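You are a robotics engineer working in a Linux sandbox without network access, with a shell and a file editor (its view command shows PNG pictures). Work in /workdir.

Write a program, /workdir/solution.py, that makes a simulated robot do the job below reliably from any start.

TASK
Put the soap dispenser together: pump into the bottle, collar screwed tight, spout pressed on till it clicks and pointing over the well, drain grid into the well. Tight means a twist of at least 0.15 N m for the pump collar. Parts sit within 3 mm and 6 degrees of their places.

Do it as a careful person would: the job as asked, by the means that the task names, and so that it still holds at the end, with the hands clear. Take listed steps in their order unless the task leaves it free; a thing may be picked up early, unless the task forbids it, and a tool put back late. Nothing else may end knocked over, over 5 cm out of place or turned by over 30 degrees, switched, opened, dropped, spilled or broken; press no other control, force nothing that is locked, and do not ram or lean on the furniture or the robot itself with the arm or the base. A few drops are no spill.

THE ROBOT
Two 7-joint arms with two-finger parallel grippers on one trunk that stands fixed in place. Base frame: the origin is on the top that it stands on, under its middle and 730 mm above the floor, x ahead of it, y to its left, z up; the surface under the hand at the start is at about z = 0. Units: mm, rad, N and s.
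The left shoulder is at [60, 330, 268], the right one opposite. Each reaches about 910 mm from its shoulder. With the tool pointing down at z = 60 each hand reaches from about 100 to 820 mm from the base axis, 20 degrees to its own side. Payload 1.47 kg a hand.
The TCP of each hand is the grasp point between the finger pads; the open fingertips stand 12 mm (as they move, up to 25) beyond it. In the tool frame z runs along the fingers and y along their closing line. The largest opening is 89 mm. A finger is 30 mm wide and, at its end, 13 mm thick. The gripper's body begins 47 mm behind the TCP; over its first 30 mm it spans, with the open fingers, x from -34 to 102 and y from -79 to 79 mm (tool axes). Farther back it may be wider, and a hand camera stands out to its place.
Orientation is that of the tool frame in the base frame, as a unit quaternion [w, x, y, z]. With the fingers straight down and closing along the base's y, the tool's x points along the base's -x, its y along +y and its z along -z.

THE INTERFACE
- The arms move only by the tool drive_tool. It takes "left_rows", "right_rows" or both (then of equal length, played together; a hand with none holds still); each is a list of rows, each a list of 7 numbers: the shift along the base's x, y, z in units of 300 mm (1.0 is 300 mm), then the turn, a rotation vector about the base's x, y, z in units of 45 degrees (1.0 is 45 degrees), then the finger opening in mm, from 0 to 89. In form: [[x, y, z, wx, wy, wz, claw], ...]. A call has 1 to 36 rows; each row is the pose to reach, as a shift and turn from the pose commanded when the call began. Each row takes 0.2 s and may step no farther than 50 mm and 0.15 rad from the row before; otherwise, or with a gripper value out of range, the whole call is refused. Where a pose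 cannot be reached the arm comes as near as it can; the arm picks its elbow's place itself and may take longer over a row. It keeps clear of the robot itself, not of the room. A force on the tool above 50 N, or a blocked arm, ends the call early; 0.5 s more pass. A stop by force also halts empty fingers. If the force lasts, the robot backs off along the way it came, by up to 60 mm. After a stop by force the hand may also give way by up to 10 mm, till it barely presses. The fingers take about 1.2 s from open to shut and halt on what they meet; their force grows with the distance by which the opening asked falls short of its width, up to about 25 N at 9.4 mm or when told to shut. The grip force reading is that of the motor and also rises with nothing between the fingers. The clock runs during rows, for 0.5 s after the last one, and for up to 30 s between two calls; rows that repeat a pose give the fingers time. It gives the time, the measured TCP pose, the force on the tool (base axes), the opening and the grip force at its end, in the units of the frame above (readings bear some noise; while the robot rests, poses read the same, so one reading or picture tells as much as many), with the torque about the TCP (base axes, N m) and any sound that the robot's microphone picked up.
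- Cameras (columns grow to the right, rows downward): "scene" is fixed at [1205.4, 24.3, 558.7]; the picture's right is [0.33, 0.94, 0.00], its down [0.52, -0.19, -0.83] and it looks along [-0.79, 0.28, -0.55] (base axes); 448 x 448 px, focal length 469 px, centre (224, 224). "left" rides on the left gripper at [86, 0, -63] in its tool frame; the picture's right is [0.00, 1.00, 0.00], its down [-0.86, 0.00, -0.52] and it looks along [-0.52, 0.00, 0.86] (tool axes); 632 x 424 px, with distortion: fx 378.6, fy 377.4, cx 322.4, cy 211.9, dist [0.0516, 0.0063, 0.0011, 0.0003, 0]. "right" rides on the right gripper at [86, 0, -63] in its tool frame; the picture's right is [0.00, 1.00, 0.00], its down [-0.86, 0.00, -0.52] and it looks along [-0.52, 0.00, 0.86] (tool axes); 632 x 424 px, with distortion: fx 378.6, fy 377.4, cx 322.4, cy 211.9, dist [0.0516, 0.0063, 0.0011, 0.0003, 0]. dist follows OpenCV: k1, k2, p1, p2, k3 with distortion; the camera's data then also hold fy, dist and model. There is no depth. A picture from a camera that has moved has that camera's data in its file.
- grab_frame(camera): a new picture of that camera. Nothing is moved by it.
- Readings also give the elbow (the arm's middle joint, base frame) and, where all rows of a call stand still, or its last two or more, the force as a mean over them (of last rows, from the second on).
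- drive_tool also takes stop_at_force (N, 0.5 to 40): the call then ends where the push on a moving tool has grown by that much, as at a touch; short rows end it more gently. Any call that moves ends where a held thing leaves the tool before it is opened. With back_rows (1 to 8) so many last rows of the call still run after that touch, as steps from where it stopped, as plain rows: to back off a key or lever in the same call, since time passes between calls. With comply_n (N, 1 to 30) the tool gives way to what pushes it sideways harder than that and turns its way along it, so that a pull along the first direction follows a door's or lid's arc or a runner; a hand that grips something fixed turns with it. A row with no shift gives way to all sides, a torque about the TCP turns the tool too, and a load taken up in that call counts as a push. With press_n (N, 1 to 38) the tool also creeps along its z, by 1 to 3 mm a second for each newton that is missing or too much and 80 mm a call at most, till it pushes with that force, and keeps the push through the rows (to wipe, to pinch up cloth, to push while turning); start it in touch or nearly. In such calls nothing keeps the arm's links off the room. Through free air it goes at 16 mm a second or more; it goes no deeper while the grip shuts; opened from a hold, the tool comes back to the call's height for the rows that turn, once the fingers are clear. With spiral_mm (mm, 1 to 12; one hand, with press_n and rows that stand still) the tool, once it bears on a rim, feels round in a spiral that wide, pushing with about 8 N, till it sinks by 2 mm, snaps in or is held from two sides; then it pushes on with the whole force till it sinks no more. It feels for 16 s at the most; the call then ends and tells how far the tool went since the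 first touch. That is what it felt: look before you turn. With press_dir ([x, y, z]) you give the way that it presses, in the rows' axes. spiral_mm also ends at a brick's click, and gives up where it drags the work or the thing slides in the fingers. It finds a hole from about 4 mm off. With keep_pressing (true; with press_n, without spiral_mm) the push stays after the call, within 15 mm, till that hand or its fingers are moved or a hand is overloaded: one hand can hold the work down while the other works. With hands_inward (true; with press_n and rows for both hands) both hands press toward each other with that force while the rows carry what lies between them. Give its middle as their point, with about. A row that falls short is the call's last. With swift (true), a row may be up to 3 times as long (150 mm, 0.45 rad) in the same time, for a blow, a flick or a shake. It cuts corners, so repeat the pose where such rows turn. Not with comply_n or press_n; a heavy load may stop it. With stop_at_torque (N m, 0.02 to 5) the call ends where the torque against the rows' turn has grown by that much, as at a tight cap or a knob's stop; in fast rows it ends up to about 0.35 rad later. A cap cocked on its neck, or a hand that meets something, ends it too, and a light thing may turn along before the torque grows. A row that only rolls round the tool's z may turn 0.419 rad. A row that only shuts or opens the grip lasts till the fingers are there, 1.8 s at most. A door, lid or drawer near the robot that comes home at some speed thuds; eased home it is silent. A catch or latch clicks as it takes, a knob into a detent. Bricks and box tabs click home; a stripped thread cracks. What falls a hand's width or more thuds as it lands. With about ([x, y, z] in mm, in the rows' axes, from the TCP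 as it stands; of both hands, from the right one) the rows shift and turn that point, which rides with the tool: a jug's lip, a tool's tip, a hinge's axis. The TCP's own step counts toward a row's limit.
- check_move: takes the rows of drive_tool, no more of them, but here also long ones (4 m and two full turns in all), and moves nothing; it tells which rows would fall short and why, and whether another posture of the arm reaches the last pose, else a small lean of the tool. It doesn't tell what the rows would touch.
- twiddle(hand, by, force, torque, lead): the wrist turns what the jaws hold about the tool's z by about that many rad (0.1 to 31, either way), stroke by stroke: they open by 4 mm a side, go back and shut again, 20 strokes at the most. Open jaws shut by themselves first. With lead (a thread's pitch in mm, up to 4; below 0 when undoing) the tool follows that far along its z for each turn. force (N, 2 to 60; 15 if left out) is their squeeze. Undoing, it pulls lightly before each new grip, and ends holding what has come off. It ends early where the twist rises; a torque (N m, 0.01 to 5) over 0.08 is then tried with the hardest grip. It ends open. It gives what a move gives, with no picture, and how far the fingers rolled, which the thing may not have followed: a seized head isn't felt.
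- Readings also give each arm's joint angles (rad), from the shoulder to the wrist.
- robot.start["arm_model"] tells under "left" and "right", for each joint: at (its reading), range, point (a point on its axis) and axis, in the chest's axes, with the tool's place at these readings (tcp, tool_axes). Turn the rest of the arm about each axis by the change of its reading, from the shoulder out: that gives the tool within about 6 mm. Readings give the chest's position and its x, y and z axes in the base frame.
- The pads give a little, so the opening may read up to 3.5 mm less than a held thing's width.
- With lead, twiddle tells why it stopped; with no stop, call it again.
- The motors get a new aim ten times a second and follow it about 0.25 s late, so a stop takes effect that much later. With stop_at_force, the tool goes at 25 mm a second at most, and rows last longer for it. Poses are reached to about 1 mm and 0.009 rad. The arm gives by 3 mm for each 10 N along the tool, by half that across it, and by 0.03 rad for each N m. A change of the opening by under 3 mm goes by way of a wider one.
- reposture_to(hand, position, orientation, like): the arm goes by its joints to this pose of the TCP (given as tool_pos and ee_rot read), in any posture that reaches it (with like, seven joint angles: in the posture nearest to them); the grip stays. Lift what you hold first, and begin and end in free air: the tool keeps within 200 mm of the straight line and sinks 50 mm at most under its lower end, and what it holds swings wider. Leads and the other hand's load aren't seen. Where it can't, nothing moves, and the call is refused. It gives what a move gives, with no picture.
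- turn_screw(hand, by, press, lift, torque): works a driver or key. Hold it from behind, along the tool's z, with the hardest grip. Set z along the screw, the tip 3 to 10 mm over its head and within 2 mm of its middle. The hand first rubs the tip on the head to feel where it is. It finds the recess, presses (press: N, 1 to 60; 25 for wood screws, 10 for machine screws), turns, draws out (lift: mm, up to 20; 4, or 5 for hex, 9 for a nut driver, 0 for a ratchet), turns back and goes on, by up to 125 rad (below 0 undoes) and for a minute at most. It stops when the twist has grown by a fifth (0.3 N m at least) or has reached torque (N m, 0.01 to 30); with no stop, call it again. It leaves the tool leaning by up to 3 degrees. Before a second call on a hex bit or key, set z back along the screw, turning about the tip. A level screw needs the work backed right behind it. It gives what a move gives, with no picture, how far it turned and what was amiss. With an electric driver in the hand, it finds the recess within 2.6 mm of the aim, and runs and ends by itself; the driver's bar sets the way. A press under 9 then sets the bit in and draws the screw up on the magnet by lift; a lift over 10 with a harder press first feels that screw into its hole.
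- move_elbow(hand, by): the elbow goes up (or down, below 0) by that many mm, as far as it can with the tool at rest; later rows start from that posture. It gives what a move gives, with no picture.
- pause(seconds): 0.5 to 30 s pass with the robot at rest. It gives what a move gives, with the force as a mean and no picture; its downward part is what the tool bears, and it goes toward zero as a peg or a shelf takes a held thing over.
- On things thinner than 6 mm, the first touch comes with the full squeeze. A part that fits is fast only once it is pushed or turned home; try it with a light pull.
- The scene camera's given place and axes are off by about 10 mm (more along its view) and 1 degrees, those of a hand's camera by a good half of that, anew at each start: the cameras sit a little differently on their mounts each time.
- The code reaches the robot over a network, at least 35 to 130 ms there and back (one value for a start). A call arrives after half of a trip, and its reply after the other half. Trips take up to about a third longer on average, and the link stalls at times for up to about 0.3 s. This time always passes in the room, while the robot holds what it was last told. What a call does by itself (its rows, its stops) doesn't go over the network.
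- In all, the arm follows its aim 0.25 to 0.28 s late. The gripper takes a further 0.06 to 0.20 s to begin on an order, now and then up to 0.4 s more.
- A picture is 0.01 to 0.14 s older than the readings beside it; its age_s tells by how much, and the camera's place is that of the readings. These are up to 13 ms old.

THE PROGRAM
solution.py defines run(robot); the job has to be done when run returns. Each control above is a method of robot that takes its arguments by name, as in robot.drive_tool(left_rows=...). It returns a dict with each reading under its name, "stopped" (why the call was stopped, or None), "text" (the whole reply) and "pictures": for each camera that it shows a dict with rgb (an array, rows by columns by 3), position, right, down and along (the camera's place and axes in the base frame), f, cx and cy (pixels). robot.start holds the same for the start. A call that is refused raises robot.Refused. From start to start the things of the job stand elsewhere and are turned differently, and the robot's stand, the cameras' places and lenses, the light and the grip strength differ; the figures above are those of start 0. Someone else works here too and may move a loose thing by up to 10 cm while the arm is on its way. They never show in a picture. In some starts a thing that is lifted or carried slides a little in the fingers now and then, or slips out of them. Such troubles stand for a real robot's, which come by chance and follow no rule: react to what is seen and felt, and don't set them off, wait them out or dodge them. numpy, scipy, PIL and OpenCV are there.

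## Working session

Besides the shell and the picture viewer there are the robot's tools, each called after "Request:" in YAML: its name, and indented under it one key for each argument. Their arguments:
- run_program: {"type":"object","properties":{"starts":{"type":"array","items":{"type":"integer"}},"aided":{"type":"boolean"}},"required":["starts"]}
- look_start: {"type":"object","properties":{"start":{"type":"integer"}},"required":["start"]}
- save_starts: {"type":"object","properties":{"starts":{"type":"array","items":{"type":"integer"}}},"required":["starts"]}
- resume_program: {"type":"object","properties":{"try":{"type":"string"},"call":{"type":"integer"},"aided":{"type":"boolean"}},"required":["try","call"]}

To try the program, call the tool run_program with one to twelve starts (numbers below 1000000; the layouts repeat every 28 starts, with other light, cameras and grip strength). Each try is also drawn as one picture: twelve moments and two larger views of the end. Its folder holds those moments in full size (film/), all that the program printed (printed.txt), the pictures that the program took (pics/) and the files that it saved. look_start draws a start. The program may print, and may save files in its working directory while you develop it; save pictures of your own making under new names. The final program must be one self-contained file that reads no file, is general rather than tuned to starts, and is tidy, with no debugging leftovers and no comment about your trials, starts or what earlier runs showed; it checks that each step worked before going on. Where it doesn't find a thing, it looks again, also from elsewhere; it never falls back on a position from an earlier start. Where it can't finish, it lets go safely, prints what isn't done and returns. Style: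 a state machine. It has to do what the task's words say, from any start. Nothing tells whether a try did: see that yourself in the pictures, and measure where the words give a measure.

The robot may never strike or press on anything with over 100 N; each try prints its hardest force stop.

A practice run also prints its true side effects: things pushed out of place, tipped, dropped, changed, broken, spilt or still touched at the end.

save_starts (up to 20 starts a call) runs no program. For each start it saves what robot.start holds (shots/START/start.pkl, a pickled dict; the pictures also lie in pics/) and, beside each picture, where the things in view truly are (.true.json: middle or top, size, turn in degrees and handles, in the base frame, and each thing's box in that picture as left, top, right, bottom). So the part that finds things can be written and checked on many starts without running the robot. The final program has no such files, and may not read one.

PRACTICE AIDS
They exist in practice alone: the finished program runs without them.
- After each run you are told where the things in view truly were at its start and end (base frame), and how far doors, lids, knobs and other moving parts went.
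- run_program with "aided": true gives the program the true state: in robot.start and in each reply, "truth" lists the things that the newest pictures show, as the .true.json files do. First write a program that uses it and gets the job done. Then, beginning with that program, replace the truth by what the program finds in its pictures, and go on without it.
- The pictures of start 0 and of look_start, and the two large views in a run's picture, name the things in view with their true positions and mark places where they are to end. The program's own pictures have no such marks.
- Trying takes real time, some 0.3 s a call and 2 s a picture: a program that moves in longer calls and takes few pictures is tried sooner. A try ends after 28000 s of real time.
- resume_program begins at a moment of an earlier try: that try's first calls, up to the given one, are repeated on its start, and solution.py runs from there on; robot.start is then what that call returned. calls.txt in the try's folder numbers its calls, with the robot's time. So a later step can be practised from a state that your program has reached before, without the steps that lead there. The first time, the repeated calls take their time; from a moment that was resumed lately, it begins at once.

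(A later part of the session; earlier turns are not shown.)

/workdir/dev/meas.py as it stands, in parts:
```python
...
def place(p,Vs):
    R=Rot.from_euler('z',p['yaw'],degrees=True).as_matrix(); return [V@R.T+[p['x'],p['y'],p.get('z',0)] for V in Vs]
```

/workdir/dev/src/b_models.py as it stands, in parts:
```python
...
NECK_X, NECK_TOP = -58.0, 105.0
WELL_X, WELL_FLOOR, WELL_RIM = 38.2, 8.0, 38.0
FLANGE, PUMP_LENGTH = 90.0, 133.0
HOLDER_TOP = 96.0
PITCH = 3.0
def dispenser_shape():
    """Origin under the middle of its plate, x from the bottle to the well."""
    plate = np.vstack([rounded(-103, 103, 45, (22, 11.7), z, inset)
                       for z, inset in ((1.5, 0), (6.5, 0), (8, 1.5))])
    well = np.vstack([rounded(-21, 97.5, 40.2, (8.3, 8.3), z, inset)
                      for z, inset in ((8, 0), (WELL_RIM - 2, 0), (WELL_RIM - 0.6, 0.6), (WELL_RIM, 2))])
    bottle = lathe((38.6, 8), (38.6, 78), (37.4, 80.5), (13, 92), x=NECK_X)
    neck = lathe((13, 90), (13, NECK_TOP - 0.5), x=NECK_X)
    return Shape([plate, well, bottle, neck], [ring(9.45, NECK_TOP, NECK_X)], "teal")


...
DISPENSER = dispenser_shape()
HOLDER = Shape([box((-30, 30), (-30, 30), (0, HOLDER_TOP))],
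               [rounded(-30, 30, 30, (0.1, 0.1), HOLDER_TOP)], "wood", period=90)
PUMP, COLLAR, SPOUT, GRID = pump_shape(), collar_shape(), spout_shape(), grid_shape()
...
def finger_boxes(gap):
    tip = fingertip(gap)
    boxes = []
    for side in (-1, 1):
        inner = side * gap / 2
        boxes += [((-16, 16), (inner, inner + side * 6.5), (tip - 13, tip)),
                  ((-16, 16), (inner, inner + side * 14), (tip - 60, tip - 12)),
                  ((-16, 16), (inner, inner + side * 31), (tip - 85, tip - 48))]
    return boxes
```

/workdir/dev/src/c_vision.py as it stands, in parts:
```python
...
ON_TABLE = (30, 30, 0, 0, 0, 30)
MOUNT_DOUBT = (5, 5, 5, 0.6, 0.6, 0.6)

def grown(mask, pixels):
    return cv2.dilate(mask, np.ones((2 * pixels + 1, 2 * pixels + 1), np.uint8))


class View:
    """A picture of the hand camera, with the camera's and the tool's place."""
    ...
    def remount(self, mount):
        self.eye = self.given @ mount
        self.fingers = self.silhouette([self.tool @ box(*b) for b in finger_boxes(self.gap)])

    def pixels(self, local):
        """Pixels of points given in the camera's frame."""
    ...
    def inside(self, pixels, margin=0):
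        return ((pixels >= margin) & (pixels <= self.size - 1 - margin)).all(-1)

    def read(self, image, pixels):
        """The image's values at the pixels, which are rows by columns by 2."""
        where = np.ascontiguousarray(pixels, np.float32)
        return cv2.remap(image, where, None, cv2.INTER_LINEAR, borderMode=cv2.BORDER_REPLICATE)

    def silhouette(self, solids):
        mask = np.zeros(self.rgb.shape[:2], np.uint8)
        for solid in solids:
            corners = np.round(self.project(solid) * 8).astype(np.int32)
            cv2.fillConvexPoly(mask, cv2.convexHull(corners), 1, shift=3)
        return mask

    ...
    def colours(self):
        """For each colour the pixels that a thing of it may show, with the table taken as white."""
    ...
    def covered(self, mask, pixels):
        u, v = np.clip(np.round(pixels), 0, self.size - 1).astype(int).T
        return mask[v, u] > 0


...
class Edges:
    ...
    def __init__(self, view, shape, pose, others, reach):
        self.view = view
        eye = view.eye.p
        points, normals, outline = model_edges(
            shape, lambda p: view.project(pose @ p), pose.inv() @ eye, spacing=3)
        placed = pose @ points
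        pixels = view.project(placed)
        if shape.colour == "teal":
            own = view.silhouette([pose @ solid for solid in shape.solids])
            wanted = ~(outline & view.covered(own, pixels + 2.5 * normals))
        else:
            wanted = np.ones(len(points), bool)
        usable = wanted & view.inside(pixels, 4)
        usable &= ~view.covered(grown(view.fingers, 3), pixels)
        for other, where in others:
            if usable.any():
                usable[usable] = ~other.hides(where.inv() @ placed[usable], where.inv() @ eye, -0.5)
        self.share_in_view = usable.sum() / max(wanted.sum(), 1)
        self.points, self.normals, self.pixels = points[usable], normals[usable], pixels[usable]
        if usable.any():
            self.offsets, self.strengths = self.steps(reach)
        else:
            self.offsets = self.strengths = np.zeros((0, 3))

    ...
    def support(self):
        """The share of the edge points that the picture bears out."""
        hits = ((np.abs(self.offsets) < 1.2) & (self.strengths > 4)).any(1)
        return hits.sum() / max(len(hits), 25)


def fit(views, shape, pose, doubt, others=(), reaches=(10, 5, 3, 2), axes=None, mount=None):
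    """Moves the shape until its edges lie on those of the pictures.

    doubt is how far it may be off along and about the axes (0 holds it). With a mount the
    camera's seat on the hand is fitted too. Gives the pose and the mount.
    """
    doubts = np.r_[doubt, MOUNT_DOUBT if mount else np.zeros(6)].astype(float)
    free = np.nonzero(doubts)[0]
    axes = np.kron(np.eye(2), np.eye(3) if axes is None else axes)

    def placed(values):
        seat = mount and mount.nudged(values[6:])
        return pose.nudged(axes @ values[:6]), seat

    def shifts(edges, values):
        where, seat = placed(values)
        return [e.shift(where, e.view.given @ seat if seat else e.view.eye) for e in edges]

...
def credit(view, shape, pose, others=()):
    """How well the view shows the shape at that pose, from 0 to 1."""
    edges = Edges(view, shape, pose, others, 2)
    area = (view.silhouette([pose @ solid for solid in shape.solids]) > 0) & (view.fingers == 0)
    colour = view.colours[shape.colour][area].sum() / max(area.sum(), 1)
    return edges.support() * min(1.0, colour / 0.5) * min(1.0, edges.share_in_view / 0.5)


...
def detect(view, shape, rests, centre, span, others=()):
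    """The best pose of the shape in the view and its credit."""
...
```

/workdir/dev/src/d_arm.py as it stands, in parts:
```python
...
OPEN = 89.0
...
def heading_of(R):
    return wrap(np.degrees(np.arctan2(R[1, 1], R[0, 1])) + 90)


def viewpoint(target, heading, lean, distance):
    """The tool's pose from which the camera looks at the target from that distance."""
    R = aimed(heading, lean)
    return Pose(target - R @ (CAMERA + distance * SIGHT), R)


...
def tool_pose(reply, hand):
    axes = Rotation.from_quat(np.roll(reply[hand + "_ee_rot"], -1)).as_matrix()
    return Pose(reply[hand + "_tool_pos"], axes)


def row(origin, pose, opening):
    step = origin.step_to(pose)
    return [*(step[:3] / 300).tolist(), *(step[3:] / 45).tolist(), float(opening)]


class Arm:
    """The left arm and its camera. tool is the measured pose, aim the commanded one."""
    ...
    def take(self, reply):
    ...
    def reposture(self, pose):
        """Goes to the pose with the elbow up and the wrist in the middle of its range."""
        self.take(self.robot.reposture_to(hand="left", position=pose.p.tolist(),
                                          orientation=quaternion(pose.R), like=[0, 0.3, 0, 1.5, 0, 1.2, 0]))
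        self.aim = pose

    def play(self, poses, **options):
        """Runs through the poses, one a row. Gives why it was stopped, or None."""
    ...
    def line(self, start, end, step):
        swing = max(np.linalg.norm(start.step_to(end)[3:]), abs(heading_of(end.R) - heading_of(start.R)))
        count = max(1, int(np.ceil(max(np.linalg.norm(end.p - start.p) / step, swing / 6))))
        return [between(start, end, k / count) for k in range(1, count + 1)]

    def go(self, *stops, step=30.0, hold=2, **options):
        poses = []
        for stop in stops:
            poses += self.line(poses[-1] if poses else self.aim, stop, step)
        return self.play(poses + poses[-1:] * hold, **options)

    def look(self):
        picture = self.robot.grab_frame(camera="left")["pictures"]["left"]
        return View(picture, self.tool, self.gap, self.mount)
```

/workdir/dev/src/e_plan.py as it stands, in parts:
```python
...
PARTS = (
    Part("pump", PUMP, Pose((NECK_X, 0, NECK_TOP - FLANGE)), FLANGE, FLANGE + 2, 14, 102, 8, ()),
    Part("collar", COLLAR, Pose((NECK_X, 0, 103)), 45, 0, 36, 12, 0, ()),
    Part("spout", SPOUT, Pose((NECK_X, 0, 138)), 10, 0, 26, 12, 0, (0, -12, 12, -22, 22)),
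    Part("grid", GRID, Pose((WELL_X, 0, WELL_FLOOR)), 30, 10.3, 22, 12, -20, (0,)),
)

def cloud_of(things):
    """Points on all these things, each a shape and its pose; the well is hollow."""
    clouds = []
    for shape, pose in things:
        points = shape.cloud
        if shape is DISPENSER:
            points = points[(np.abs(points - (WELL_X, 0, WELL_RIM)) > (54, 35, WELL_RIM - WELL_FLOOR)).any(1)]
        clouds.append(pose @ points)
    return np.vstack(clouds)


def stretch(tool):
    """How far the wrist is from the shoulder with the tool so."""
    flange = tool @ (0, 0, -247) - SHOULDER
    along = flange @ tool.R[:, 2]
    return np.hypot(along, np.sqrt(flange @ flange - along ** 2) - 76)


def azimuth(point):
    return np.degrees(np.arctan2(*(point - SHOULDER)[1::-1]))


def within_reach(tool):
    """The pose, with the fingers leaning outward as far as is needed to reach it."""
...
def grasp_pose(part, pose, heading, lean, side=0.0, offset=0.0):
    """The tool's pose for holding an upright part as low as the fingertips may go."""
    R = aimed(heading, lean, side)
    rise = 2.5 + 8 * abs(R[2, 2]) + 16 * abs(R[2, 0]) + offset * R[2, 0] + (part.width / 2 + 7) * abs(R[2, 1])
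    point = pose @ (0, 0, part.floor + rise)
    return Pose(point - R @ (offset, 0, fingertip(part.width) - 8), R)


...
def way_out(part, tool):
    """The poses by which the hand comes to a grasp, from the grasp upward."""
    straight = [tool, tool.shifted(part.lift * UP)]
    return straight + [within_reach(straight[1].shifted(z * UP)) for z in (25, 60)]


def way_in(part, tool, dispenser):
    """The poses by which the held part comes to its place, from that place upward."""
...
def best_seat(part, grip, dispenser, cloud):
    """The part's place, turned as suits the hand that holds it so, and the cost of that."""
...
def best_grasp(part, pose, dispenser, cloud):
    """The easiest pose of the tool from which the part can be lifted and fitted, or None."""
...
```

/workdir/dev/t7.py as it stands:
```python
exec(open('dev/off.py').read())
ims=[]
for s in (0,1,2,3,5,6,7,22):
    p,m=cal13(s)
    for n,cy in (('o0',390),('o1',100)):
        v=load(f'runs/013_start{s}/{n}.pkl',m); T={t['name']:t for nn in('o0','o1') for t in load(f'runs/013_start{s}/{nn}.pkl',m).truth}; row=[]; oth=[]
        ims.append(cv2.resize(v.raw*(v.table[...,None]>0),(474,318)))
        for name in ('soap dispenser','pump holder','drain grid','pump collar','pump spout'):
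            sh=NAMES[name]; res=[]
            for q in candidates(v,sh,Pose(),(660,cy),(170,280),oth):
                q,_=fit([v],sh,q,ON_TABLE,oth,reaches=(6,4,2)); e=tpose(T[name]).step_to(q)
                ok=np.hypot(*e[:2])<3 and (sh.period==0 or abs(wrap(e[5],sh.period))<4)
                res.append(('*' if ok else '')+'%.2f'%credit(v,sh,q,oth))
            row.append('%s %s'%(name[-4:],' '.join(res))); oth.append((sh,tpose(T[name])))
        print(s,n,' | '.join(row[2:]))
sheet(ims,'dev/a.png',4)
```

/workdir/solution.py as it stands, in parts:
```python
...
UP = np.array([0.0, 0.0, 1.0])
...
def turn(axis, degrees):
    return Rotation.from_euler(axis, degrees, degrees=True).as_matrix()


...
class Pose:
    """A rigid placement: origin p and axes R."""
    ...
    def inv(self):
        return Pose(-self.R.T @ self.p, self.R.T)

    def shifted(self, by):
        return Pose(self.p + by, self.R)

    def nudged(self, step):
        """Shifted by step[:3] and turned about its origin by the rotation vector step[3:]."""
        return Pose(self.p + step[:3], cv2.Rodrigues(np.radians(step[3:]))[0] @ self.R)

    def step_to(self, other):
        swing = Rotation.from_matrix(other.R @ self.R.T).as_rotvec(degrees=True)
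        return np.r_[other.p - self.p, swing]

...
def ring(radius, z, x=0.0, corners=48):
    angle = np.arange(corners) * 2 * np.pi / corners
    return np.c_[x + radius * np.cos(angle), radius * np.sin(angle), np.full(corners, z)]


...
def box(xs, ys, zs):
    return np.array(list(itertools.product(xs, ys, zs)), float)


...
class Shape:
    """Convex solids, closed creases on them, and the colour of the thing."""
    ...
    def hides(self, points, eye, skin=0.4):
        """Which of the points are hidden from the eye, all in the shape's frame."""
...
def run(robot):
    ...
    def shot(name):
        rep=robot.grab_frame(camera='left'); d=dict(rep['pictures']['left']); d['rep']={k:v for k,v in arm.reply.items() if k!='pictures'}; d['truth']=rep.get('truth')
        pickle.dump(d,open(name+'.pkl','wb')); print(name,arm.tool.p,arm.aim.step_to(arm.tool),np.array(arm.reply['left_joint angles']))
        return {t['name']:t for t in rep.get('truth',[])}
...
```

```bash
cd /workdir; python - <<'EOF'
s=open('dev/src/b_models.py').read()
s=s.replace('''    return Shape([plate, well, bottle, neck], [ring(9.45, NECK_TOP, NECK_X)], "teal")
''','''    x, y = (well[:, :2] - (WELL_X, 0)).T
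    walls = [np.vstack([well[side], box(np.add(xs, WELL_X), ys, (WELL_FLOOR, WELL_RIM))])
             for side, xs, ys in ((x > 54, (54,), (-35, 35)), (x < -54, (-54,), (-35, 35)),
                                  (y > 35, (-54, 54), (35,)), (y < -35, (-54, 54), (-35,)))]
    return Shape([plate, bottle, neck, *walls], [ring(9.45, NECK_TOP, NECK_X)], "teal",
                 outlined=[plate, well, bottle, neck])
''')
open('dev/src/b_models.py','w').write(s)

s=open('dev/src/e_plan.py').read()
a=s.index('def cloud_of('); b=s.index('def stretch(')
s=s[:a]+'''def cloud_of(things):
    return np.vstack([pose @ shape.cloud for shape, pose in things])


'''+s[b:]
open('dev/src/e_plan.py','w').write(s)

s=open('dev/src/c_vision.py').read()
a=s.index('        if shape.colour == "teal":\n            own'); b=s.index('        if usable.any():\n            self.offsets')
s=s[:a]+'''        outmost = outline & ~view.covered(view.silhouette([pose @ s for s in shape.outlined]), pixels + 2.5 * normals)
        wanted = outmost | ~outline | (shape.colour != "teal")
        for other, where in others:
            if np.linalg.norm(where.p - pose.p) < 260:
                wanted[wanted] = ~other.hides(where.inv() @ placed[wanted], where.inv() @ eye, -0.5)
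        usable = wanted & view.inside(pixels, 4) & ~view.covered(grown(view.fingers, 3), pixels)
        self.share_in_view = usable.sum() / max(wanted.sum(), 1)
        self.points, self.normals, self.pixels = points[usable], normals[usable], pixels[usable]
        self.just_inside = (pixels - 3 * normals)[usable & outmost]
'''+s[b:]
a=s.index('    area = (view.silhouette('); b=s.index('    return edges.support() *')
s=s[:a]+'''    colour = view.covered(view.colours[shape.colour], edges.just_inside).sum() / max(len(edges.just_inside), 1)
'''+s[b:]
s=s.replace('''    doubts = np.r_[doubt, MOUNT_DOUBT if mount else np.zeros(6)].astype(float)
    free = np.nonzero(doubts)[0]
    axes = np.kron(np.eye(2), np.eye(3) if axes is None else axes)
''','''    doubts = np.r_[doubt, MOUNT_DOUBT if mount else np.zeros(6)].astype(float)
    free = np.nonzero(doubts)[0]
    axes = np.kron(np.eye(2), np.eye(3) if axes is None else axes)
''')
s=s.replace("MOUNT_DOUBT = (5, 5, 5, 0.6, 0.6, 0.6)","MOUNT_DOUBT = (6, 6, 8, 0.6, 0.6, 0.6)")
open('dev/src/c_vision.py','w').write(s)

s=open('dev/src/b_models.py').read()
s=s.replace('''        boxes += [((-16, 16), (inner, inner + side * 6.5), (tip - 13, tip)),
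                  ((-16, 16), (inner, inner + side * 14), (tip - 60, tip - 12)),
                  ((-16, 16), (inner, inner + side * 31), (tip - 85, tip - 48))]''','''        boxes += [((-15, 15), (inner, inner + side * 6.5), (tip - 45, tip - 0.5)),
                  ((-14, 14), (inner, inner + side * 13), (tip - 60, tip - 16))]''')
open('dev/src/b_models.py','w').write(s)

s=open('dev/src/d_arm.py').read()
a=s.index('    def look(self):')
s=s[:a]+'''    def settle(self, goal, within=0.3):
        """Moves on until the measured pose is the goal."""
        for _ in range(3):
            miss = self.tool.step_to(goal)
            if np.linalg.norm(miss[:3]) < within and np.linalg.norm(miss[3:]) < 0.4:
                break
            self.go(self.aim.nudged(miss), step=8)

    def lower(self, goal, force=4.0, step=5.0):
        """Feels its way down to the goal, righting its course in stages. True if it touched."""
        for _ in range(8):
            miss = self.tool.step_to(goal)
            if miss[2] > -0.7:
                break
            miss[2] = max(miss[2], min(0.7 * miss[2], -8))
            if self.go(self.aim.nudged(miss), step=step, hold=0, stop_at_force=force):
                return True
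        return False

    def set_fingers(self, opening):
        self.opening = opening
        self.play([self.aim] * 3)

    def twiddle(self, turns, torque):
        """Screws on what is between the fingers. Gives why it stopped, or None."""
        reply = self.take(self.robot.twiddle(hand="left", by=2 * np.pi * turns, force=20, torque=torque, lead=PITCH))
        self.aim, self.opening = self.tool, self.gap
        roll = -np.degrees(reply["left_joint angles"][6])
        self.play([self.aim.nudged(np.r_[0, 0, 0, roll * share * UP]) for share in np.linspace(0, 1, 25)])
        return reply["stopped"]

    def park_right(self):
        """Lifts the right hand out of the left one's way."""
        start = tool_pose(self.robot.start, "right")
        if start.p[1] > -200:
            raised = Pose((*start.p[:2], 420), start.R)
            poses = self.line(start, raised, 30) + self.line(raised, Pose((380, -230, 420), start.R), 30)
            self.take(self.robot.drive_tool(right_rows=[row(start, pose, OPEN) for pose in poses]))

    def look(self):
        picture = self.robot.grab_frame(camera="left")["pictures"]["left"]
        return View(picture, self.tool, self.gap, self.mount)

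'''
open('dev/src/d_arm.py','w').write(s)
EOF
cat > dev/src/f_job.py <<'EOF'

# ---------------------------------------------------------------------------- the job

OVERVIEWS = [viewpoint(np.array([x, y, 0.0]), heading, lean, distance) for x, y, heading, lean, distance in (
    (660, 360, 0, 22, 400), (660, 100, 0, 22, 400), (690, 230, 0, 30, 300),
    (660, -60, -30, 25, 360), (660, 540, 20, 25, 360), (560, 230, 0, 5, 400))]
SEEN = 0.6


class Setback(Exception):
    """A step did not work out."""


class Job:
    """The state machine: each state is a method that returns the next one."""

    def __init__(self, robot):
        self.arm = Arm(robot)
        self.todo = list(PARTS)
        self.loose = {}     # shape: its pose on the table
        self.fitted = {}    # shape: its pose in the dispenser's frame
        self.grip = None    # the held part's pose in the tool's frame
        self.seat = None    # where the held part is to go, in the dispenser's frame
        self.setbacks = 0

    def run(self):
        state = self.prepare
        while state:
            try:
                state = state()
            except Setback as trouble:
                print("Setback:", trouble)
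                state = self.recover

    # ------------------------------------------------------------ what is known

    @property
    def part(self):
        return self.todo[0]

    @property
    def dispenser(self):
        return self.loose[DISPENSER]

    def others(self, shape=None):
        """All known things but this one, each as shape and pose."""
        things = list(self.loose.items()) + [(s, self.dispenser @ pose) for s, pose in self.fitted.items()]
        return [(s, pose) for s, pose in things if s is not shape]

    def blockers(self, shape):
        held = [(self.part.shape, self.arm.tool @ self.grip)] if self.grip else []
        return self.others(shape) + held

    def refresh(self, view, shape):
        """Measures a loose thing anew. False if the view doesn't show it near its known place."""
        others = self.blockers(shape)
        doubt = ON_TABLE if shape.period else (30, 30, 0, 0, 0, 0)
        pose, _ = fit([view], shape, self.loose[shape], doubt, others)
        if credit(view, shape, pose, others) < SEEN:
            return False
        self.loose[shape] = pose
        return True

    def measure_grip(self, view):
        """Measures how the part lies in the fingers."""
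        shape, others = self.part.shape, self.others()
        pose, _ = fit([view], shape, view.tool @ self.grip, (1, 0.2, 1, 0.3, 1.5, 0.3), others, axes=view.tool.R)
        self.grip = view.tool.inv() @ pose

    def measure_fitted(self, view, shape):
        """Measures a part on the dispenser; gives its credit."""
        others = self.others(shape)
        doubt = (1, 1, 3, 1, 1, 10 if shape.period else 0)
        pose, _ = fit([view], shape, self.dispenser @ self.fitted[shape], doubt, others)
        self.fitted[shape] = self.dispenser.inv() @ pose
        return credit(view, shape, pose, others)

    # ------------------------------------------------------------ moves

    def travel(self, goal):
        """Up over all things, across, and down to the goal."""
        arm = self.arm
        top = max([(pose @ shape.corners)[:, 2].max() for shape, pose in self.others()], default=170)
        hang = 28.0
        if self.grip:
            hang = max(hang, *(-(self.grip @ self.part.shape.corners @ pose.R[2]).min() for pose in (arm.aim, goal)))
        ends = [within_reach(Pose((*pose.p[:2], max(pose.p[2], top + hang + 15)), pose.R)) for pose in (arm.aim, goal)]
        stopped = arm.go(*ends)
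        if not stopped and ends[1].p[2] > goal.p[2] + 1:
            stopped = arm.go(goal, step=5, stop_at_force=5)
        if stopped:
            raise Setback("the way was blocked: " + stopped)

    def ease_posture(self):
        """Brings the elbow back up if it has drifted round."""
        joints = self.arm.reply["left_joint angles"]
        if max(abs(joints[0]), abs(joints[2])) > 1.2:
            self.travel(OVERVIEWS[0])
            self.arm.reposture(OVERVIEWS[0])

    # ------------------------------------------------------------ states

    def prepare(self):
        self.arm.park_right()
        self.arm.reposture(OVERVIEWS[0])
        return self.calibrate

    def calibrate(self):
        """Finds the camera's true seat on the hand from views of the dispenser."""
        arm = self.arm
        for overview in OVERVIEWS:
            self.travel(overview)
            views = [arm.look()]
            score, pose = detect(views[0], DISPENSER, [Pose()], (650, overview.p[1]), (170, 280))
            if score > 0.5:
                break
        else:
            raise Setback("the dispenser was not found")
        mount = Pose()
        for x, z, heading, lean, distance in ((0, 50, -90, 15, 300), (-30, 70, -85, 0, 240), (-30, 70, 0, 0, 240),
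                                              (-30, 70, 85, 0, 240), (0, 50, 90, 15, 300)):
            self.travel(within_reach(viewpoint(pose @ (x, 0, z), heading, lean, distance)))
            views.append(arm.look())
            views[-1].remount(mount)
            pose, mount = fit(views, DISPENSER, pose, ON_TABLE, reaches=(22, 14, 8, 4), mount=mount)
        pose, mount = fit(views, DISPENSER, pose, ON_TABLE, reaches=(4, 3, 2, 2), mount=mount)
        if min(credit(view, DISPENSER, pose) for view in views) < SEEN:
            raise Setback("the views of the dispenser don't agree")
        arm.mount, self.loose[DISPENSER] = mount, pose
        return self.survey

    def survey(self):
        """Finds all things that are still loose."""
        wanted = [DISPENSER, HOLDER] + [part.shape for part in self.todo if part.shape is not PUMP]
        wanted.sort(key=lambda shape: shape is SPOUT)
        scores = dict.fromkeys(wanted, 0.0)
        self.loose = {DISPENSER: self.dispenser}
        for number, overview in enumerate(OVERVIEWS):
            self.travel(overview)
            view = self.arm.look()
            for shape in wanted:
                score, pose = detect(view, shape, [Pose()], (650, overview.p[1]), (170, 280), self.others(shape))
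                if score > max(scores[shape], SEEN):
                    scores[shape], self.loose[shape] = score, pose
            if number > 0 and min(scores.values()) > 0.7:
                break
        if not all(scores.values()):
            raise Setback("not all things were found")
        if self.part.shape is PUMP:
            self.loose[PUMP] = self.loose[HOLDER] @ Pose((0, 0, HOLDER_TOP - FLANGE))
        return self.pick

    def pick(self):
        arm, part, shape = self.arm, self.part, self.part.shape
        self.ease_posture()
        planned = self.loose[shape]
        grasp = best_grasp(part, planned, self.dispenser, cloud_of(self.others(shape)))
        if grasp is None:
            raise Setback("there is no room to take the " + part.name)
        grip = grasp.inv() @ planned
        arm.opening = part.width + 22
        for height in ((70, 45) if shape is PUMP else (75, 25)):
            grasp = self.loose[shape] @ grip.inv()
            hover = within_reach(grasp.shifted(height * UP))
            if height > 60:
                self.travel(hover)
            elif arm.go(hover, step=5, stop_at_force=4):
                raise Setback("something is in the way to the " + part.name)
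            if not self.refresh(arm.look(), shape):
                raise Setback("the %s is not where it was" % part.name)
        grasp = self.loose[shape] @ grip.inv()
        if arm.lower(grasp):
            raise Setback("the fingers met something at the " + part.name)
        arm.settle(grasp, within=0.6)
        arm.set_fingers(0)
        if abs(arm.gap - part.width) > 3:
            raise Setback("the fingers did not close on the " + part.name)
        self.grip = arm.tool.inv() @ self.loose.pop(shape)
        self.grip.p[1] -= (self.grip @ (0, 0, part.floor))[1]
        arm.go(*way_out(part, arm.aim)[1:], step=10)
        return self.carry

    def carry(self):
        """Brings the held part over its place and lines it up."""
        arm, part = self.arm, self.part
        _, seat = best_seat(part, self.grip, self.dispenser, cloud_of(self.others()))
        self.seat = self.dispenser.inv() @ seat
        self.travel(way_in(part, seat @ self.grip.inv(), self.dispenser)[-1])
        for _ in range(2):
            view = arm.look()
            self.measure_grip(view)
            if not self.refresh(view, DISPENSER):
                raise Setback("the dispenser is not where it was")
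            hover = way_in(part, self.dispenser @ self.seat @ self.grip.inv(), self.dispenser)[1]
            if arm.go(arm.aim.nudged(arm.tool.step_to(hover)), step=4, stop_at_force=4):
                raise Setback("something is in the way of the " + part.name)
            arm.settle(hover)
        return self.insert

    def insert(self):
        arm, part = self.arm, self.part
        goal = self.dispenser @ self.seat @ self.grip.inv()
        touched = arm.lower(goal.shifted(3 * UP), force=3, step=2) or arm.lower(goal.shifted(-3 * UP), force=3, step=1)
        short = arm.tool.p[2] - goal.p[2]
        if short > 3 and part.shape is not SPOUT:
            raise Setback("the %s stopped %.0f mm short" % (part.name, short))
        return self.press if part.shape is SPOUT else self.release

    def press(self):
        """Presses the spout down until it clicks."""
        arm = self.arm
        for _ in range(14):
            if "snap" in arm.sounds or arm.force[2] > 14:
                break
            arm.go(arm.aim.shifted(-1.0 * UP), hold=1)
        arm.aim = arm.aim
        return self.release

    def release(self):
        arm, part = self.arm, self.part
        self.fitted[part.shape] = self.dispenser.inv() @ arm.tool @ self.grip
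        self.grip = None
        arm.set_fingers(part.width + 12)
        way = way_in(part, arm.aim, self.dispenser)
        arm.go(*way[1:] if part.shape is GRID else [arm.aim.shifted(50 * UP)], step=8)
        return self.inspect

    def inspect(self):
        arm, part = self.arm, self.part
        arm.set_fingers(OPEN if part.shape is not GRID else 60)
        view = arm.look()
        self.refresh(view, DISPENSER)
        self.measure_fitted(view, part.shape)
        if part.shape is COLLAR:
            return self.screw
        return self.advance

    def screw(self):
        arm, part = self.arm, self.part
        for turns in (3.3, 1.2, 1.2, 1.2):
            collar = self.dispenser @ Pose((NECK_X, 0, self.fitted[COLLAR].p[2]))
            grasp = grasp_pose(part, collar, azimuth(collar.p), 0)
            arm.opening = 54
            arm.go(grasp.shifted(50 * UP))
            arm.lower(grasp)
            arm.settle(grasp, within=0.5)
            stopped = arm.twiddle(turns, 0.25)
            self.fitted[COLLAR] = self.fitted[COLLAR].shifted((arm.tool.p[2] - grasp.p[2]) * UP)
            if stopped:
                arm.set_fingers(0)
                for _ in range(8):
                    arm.go(arm.aim.nudged(np.r_[0, 0, -0.3, 0, 0, -1.5]), hold=1)
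                arm.set_fingers(54)
            arm.go(arm.aim.shifted(55 * UP), step=8)
            view = arm.look()
            self.refresh(view, DISPENSER)
            self.measure_fitted(view, COLLAR)
            if stopped:
                break
        return self.advance

    def advance(self):
        self.todo.pop(0)
        self.arm.sounds = ""
        return self.pick if self.todo else self.finish

    def recover(self):
        self.setbacks += 1
        if self.grip or self.setbacks > 2:
            return self.finish
        self.arm.go(self.arm.aim.shifted(40 * UP), step=8)
        return self.survey if DISPENSER in self.loose else self.calibrate

    def finish(self):
        self.arm.opening = OPEN
        self.travel(OVERVIEWS[0])
        if self.todo:
            print("Not done:", ", ".join(part.name for part in self.todo))
        return None


def run(robot):
    Job(robot).run()
EOF
cat > dev/debug.py <<'EOF'


# ==== practice only: logging ====
import pickle as _pk, time as _tm, traceback as _tb
np.set_printoptions(precision=2, suppress=True, linewidth=220)
_L = open('log.txt', 'w', buffering=1); _S = dict(n=0, truth={}, state='', job=None)
_TN = {'soap dispenser': DISPENSER, 'pump holder': HOLDER, 'pump collar': COLLAR, 'pump spout': SPOUT, 'drain grid': GRID, 'soap pump': PUMP}
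_NM = {v: k for k, v in _TN.items()}
def _log(*a): print(*a, file=_L)
def _ps(p): return '%s yaw %.1f tilt %.1f' % (p.p, p.yaw, p.tilt) if p else None
def _tr(shape):
    t = _S['truth'].get(_NM[shape])
    if not t: return ''
    c = np.array(t['centre'][:2], float)
    if shape is SPOUT and t['tilt'] < 20: c -= 22.5 * turn('z', t['yaw'])[:2, 0]
    return ' TRUE %s z%s yaw %s tilt %s' % (c, t['foot_top_z'], t['yaw'], t['tilt'])
class _Robot:
    def __init__(s, r): s._r = r; s.start = r.start; s.Refused = r.Refused; s.k = 0
    def __getattr__(s, name):
        f = getattr(s._r, name)
        def call(**kw):
            s.k += 1; rep = f(**kw)
            if name == 'grab_frame':
                _S['truth'] = {t['name']: t for t in rep.get('truth') or []}; _S['n'] += 1; j = _S['job']
                d = dict(rep['pictures'][kw['camera']]); d['rep'] = {k: v for k, v in j.arm.reply.items() if k not in ('pictures', 'arm_model')}; d['truth'] = rep.get('truth')
                pk = lambda p: p and (p.p, p.R)
                d['job'] = dict(mount=pk(j.arm.mount), grip=pk(j.grip), loose={_NM[k]: pk(v) for k, v in j.loose.items()}, fitted={_NM[k]: pk(v) for k, v in j.fitted.items()}, part=j.todo and j.part.name, state=_S['state'])
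                nm = 'v%02d_%s_%s' % (_S['n'], j.part.name if j.todo else 'end', _S['state']); _pk.dump(d, open(nm + '.pkl', 'wb')); _log('  #%d look' % s.k, nm)
            elif 'left_tool_pos' in rep:
                t = tool_pose(rep, 'left'); ex = [l for l in rep['text'].split('\n') if l and not l.startswith(('left_', 'right_', 'chest', 'time', 'stopped'))]
                _log('  #%d %s%s t%.0f' % (s.k, name[:5], len(kw.get('left_rows', [])) or '', rep['time']), t.p, 'h%.1f l%.1f' % (heading_of(t.R), np.degrees(np.arcsin(t.R[2, 0]))), 'F', rep.get('left_mean force', rep['left_contact_force']), 'Tz', rep['left_ft_torque'][2], 'gap', rep['left_finger_gap'], rep['left_gripper_force'], 'J', np.round(rep['left_joint angles'], 1), (rep['stopped'] or '')[:70], ex or '')
            return rep
        return call
def _wrap(name, after):
    f = getattr(Job, name)
    def g(self, *a, **k):
        r = f(self, *a, **k); after(self, r, *a); return r
    setattr(Job, name, g)
_cr = credit
def credit(view, shape, pose, others=()):
    _S['credit'] = c = _cr(view, shape, pose, others); return c
_wrap('refresh', lambda j, r, v, sh: _log('    refresh', _NM[sh], bool(r), 'credit %.2f' % _S['credit'], _ps(j.loose.get(sh)), _tr(sh)))
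_wrap('measure_fitted', lambda j, r, v, sh, *a: _log('    fitted', _NM[sh], r, _ps(j.fitted[sh]), 'world', (j.dispenser @ j.fitted[sh]).p, _tr(sh)))
_wrap('measure_grip', lambda j, r, v: _log('    grip', r, j.grip.p, 'axis', j.grip.R[:, 2] * 57.3, 'credit %.2f' % _cr(v, j.part.shape, v.tool @ j.grip, j.others()), 'world', _ps(v.tool @ j.grip), _tr(j.part.shape)))
_wrap('calibrate', lambda j, r: _log('    mount', Pose().step_to(j.arm.mount), _ps(j.dispenser), _tr(DISPENSER)))
_wrap('survey', lambda j, r: [_log('    found', _NM[s], _ps(p)) for s, p in j.loose.items()])
def _state(name):
    f = getattr(Job, name)
    def g(self):
        _S['state'] = name; _log('==', name, self.part.name if self.todo else '', 'real %.0f' % (_tm.time() - _S['t0']))
        try: return f(self)
        except Setback as e: _log('!! SETBACK', e); raise
    setattr(Job, name, g)
import inspect as _in
for _n, _f in list(vars(Job).items()):
    if callable(_f) and _n in 'prepare calibrate survey pick carry insert press release inspect screw tighten advance recover finish set_down review point regrasp unscrew give_up'.split(): _state(_n)
def run(robot):
    _S['t0'] = _tm.time(); _S['job'] = j = Job(_Robot(robot))
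    try: j.run()
    except Exception: _log(_tb.format_exc()); print(_tb.format_exc()[-600:])
    _log('end real %.0f' % (_tm.time() - _S['t0']))
EOF
cat > dev/build.sh <<'EOF'
#!/bin/bash
cd /workdir
cat dev/src/[a-y]_*.py > solution.py
[ "$1" = debug ] && cat dev/debug.py >> solution.py
[ -n "$2" ] && cat $2 >> solution.py
python -m py_compile solution.py && wc -l solution.py
EOF
chmod +x dev/build.sh; dev/build.sh debug; timeout 100 python dev/t7.py | head -4
```

```text
1116 solution.py
0 o0 grid *1.00 0.88 0.30 0.25 0.31 | llar 0.33 0.07 0.19 0.26 0.10 | pout *0.94 0.32 0.30 0.28 0.37
0 o1 grid 0.41 0.24 0.37 0.09 0.32 | llar *1.00 0.12 0.06 0.00 0.00 | pout *0.84 0.48 0.43 0.41 0.32
1 o0 grid *1.00 0.89 0.91 0.22 0.19 | llar 0.14 0.00 0.00 0.09 0.10 | pout *0.82 0.48 0.30 0.56 0.38
1 o1 grid *0.98 0.97 0.69 0.58 0.18 | llar *1.00 0.07 0.06 0.00 0.00 | pout *0.93 0.37 0.36 0.45 0.26
```

Request:
run_program:
  starts: [0,1]
  aided: true

```text
start 0: the program ran to its end; ended at 370 s after 171 calls; force stops 0; side effects: none; picture: runs/014_start0/film.png
truly, at the start (base frame, mm): soap dispenser middle [609.0, 323.0, 53.0], turned 79.0 degrees; soap pump middle [632.0, 140.0, 73.0], turned 99.0 degrees; drain grid middle [739.0, 443.0, 17.0], turned 87.0 degrees; pump collar middle [737.0, 69.0, 9.0], turned 110.0 degrees; pump spout middle [726.0, 262.0, 12.0], turned 71.0 degrees; egg middle [418.0, 317.0, 26.0], turned 77.0 degrees; egg middle [418.0, 267.0, 26.0], turned 77.0 degrees; side plate middle [420.0, 300.0, 10.0], turned 90.0 degrees; tea towel middle [452.0, -20.0, 3.0]; pump holder middle [632.0, 140.0, 48.0], turned 99.0 degrees; mug middle [170.0, 220.0, 48.0], turned -130.0 degrees; measuring jug middle [200.0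, -20.0, 73.0], turned -120.0 degrees
truly, at the end (base frame, mm): soap dispenser middle [607.0, 323.0, 53.0], turned 78.0 degrees; soap pump middle [594.0, 266.0, 81.0], turned 106.0 degrees; drain grid middle [706.0, 433.0, 17.0], turned 115.0 degrees; pump collar middle [595.0, 266.0, 102.0], turned 149.0 degrees; pump spout middle [601.0, 287.0, 151.0], turned 72.0 degrees; spray bottle trigger middle [502.0, -342.0, 225.0], turned to -0.0 degrees (shut 0.0, open 20.0); pump holder middle [632.0, 140.0, 48.0], turned 99.0 degrees; spray bottle middle [470.0, -360.0, 135.0], turned -150.0 degrees; egg middle [418.0, 317.0, 26.0], turned 77.0 degrees; egg middle [418.0, 267.0, 26.0], turned 77.0 degrees; side plate middle [420.0, 300.0, 10.0], turned 90.0 degrees; kitchen scale middle [240.0, -280.0, 9.0], turned -90.0 degrees
truly, parts that move: spray bottle trigger turns from 0 (shut) to 20 (open) degrees: -0 at the start, -0 to -0 on the way, -0 at the end
Setback: the way was blocked: out of reach
Not done: grid

start 1: the program ran to its end; ended at 330 s after 137 calls; force stops 0; side effects: none; picture: runs/014_start1/film.png
truly, at the start (base frame, mm): soap dispenser middle [613.0, 336.0, 53.0], turned 98.0 degrees; soap pump middle [653.0, 99.0, 73.0], turned 83.0 degrees; drain grid middle [732.0, 372.0, 17.0], turned 88.0 degrees; pump collar middle [608.0, -42.0, 9.0], turned 76.0 degrees; pump spout middle [724.0, 179.0, 12.0], turned 86.0 degrees; egg middle [418.0, 317.0, 26.0], turned 77.0 degrees; tea towel middle [452.0, -20.0, 3.0]; egg middle [418.0, 267.0, 26.0], turned 77.0 degrees; side plate middle [420.0, 300.0, 10.0], turned 90.0 degrees; pump holder middle [653.0, 99.0, 48.0], turned 83.0 degrees; measuring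 jug middle [200.0, -20.0, 73.0], turned -120.0 degrees; spray bottle trigger middle [502.0, -342.0, 225.0], turned to -0.0 degrees (shut 0.0, open 20.0); spray bottle middle [470.0, -360.0, 135.0], turned -150.0 degrees
truly, at the end (base frame, mm): soap dispenser middle [612.0, 335.0, 53.0], turned 98.0 degrees; soap pump middle [620.0, 278.0, 81.0], turned 97.0 degrees; drain grid middle [732.0, 372.0, 17.0], turned 88.0 degrees; pump collar middle [621.0, 278.0, 102.0], turned 88.0 degrees; pump spout middle [616.0, 302.0, 145.0], turned 97.0 degrees; spray bottle trigger middle [502.0, -342.0, 225.0], turned to -0.0 degrees (shut 0.0, open 20.0); spray bottle middle [470.0, -360.0, 135.0], turned -150.0 degrees; pump holder middle [653.0, 99.0, 48.0], turned 83.0 degrees; egg middle [418.0, 317.0, 26.0], turned 77.0 degrees; egg middle [418.0, 267.0, 26.0], turned 77.0 degrees; side plate middle [420.0, 300.0, 10.0], turned 90.0 degrees; kitchen scale middle [240.0, -280.0, 9.0], turned -90.0 degrees
truly, parts that move: spray bottle trigger turns from 0 (shut) to 20 (open) degrees: -0 at the start, -0 to -0 on the way, -0 at the end
Setback: the spout is not where it was
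Setback: the dispenser is not where it was
Not done: spout, grid
```

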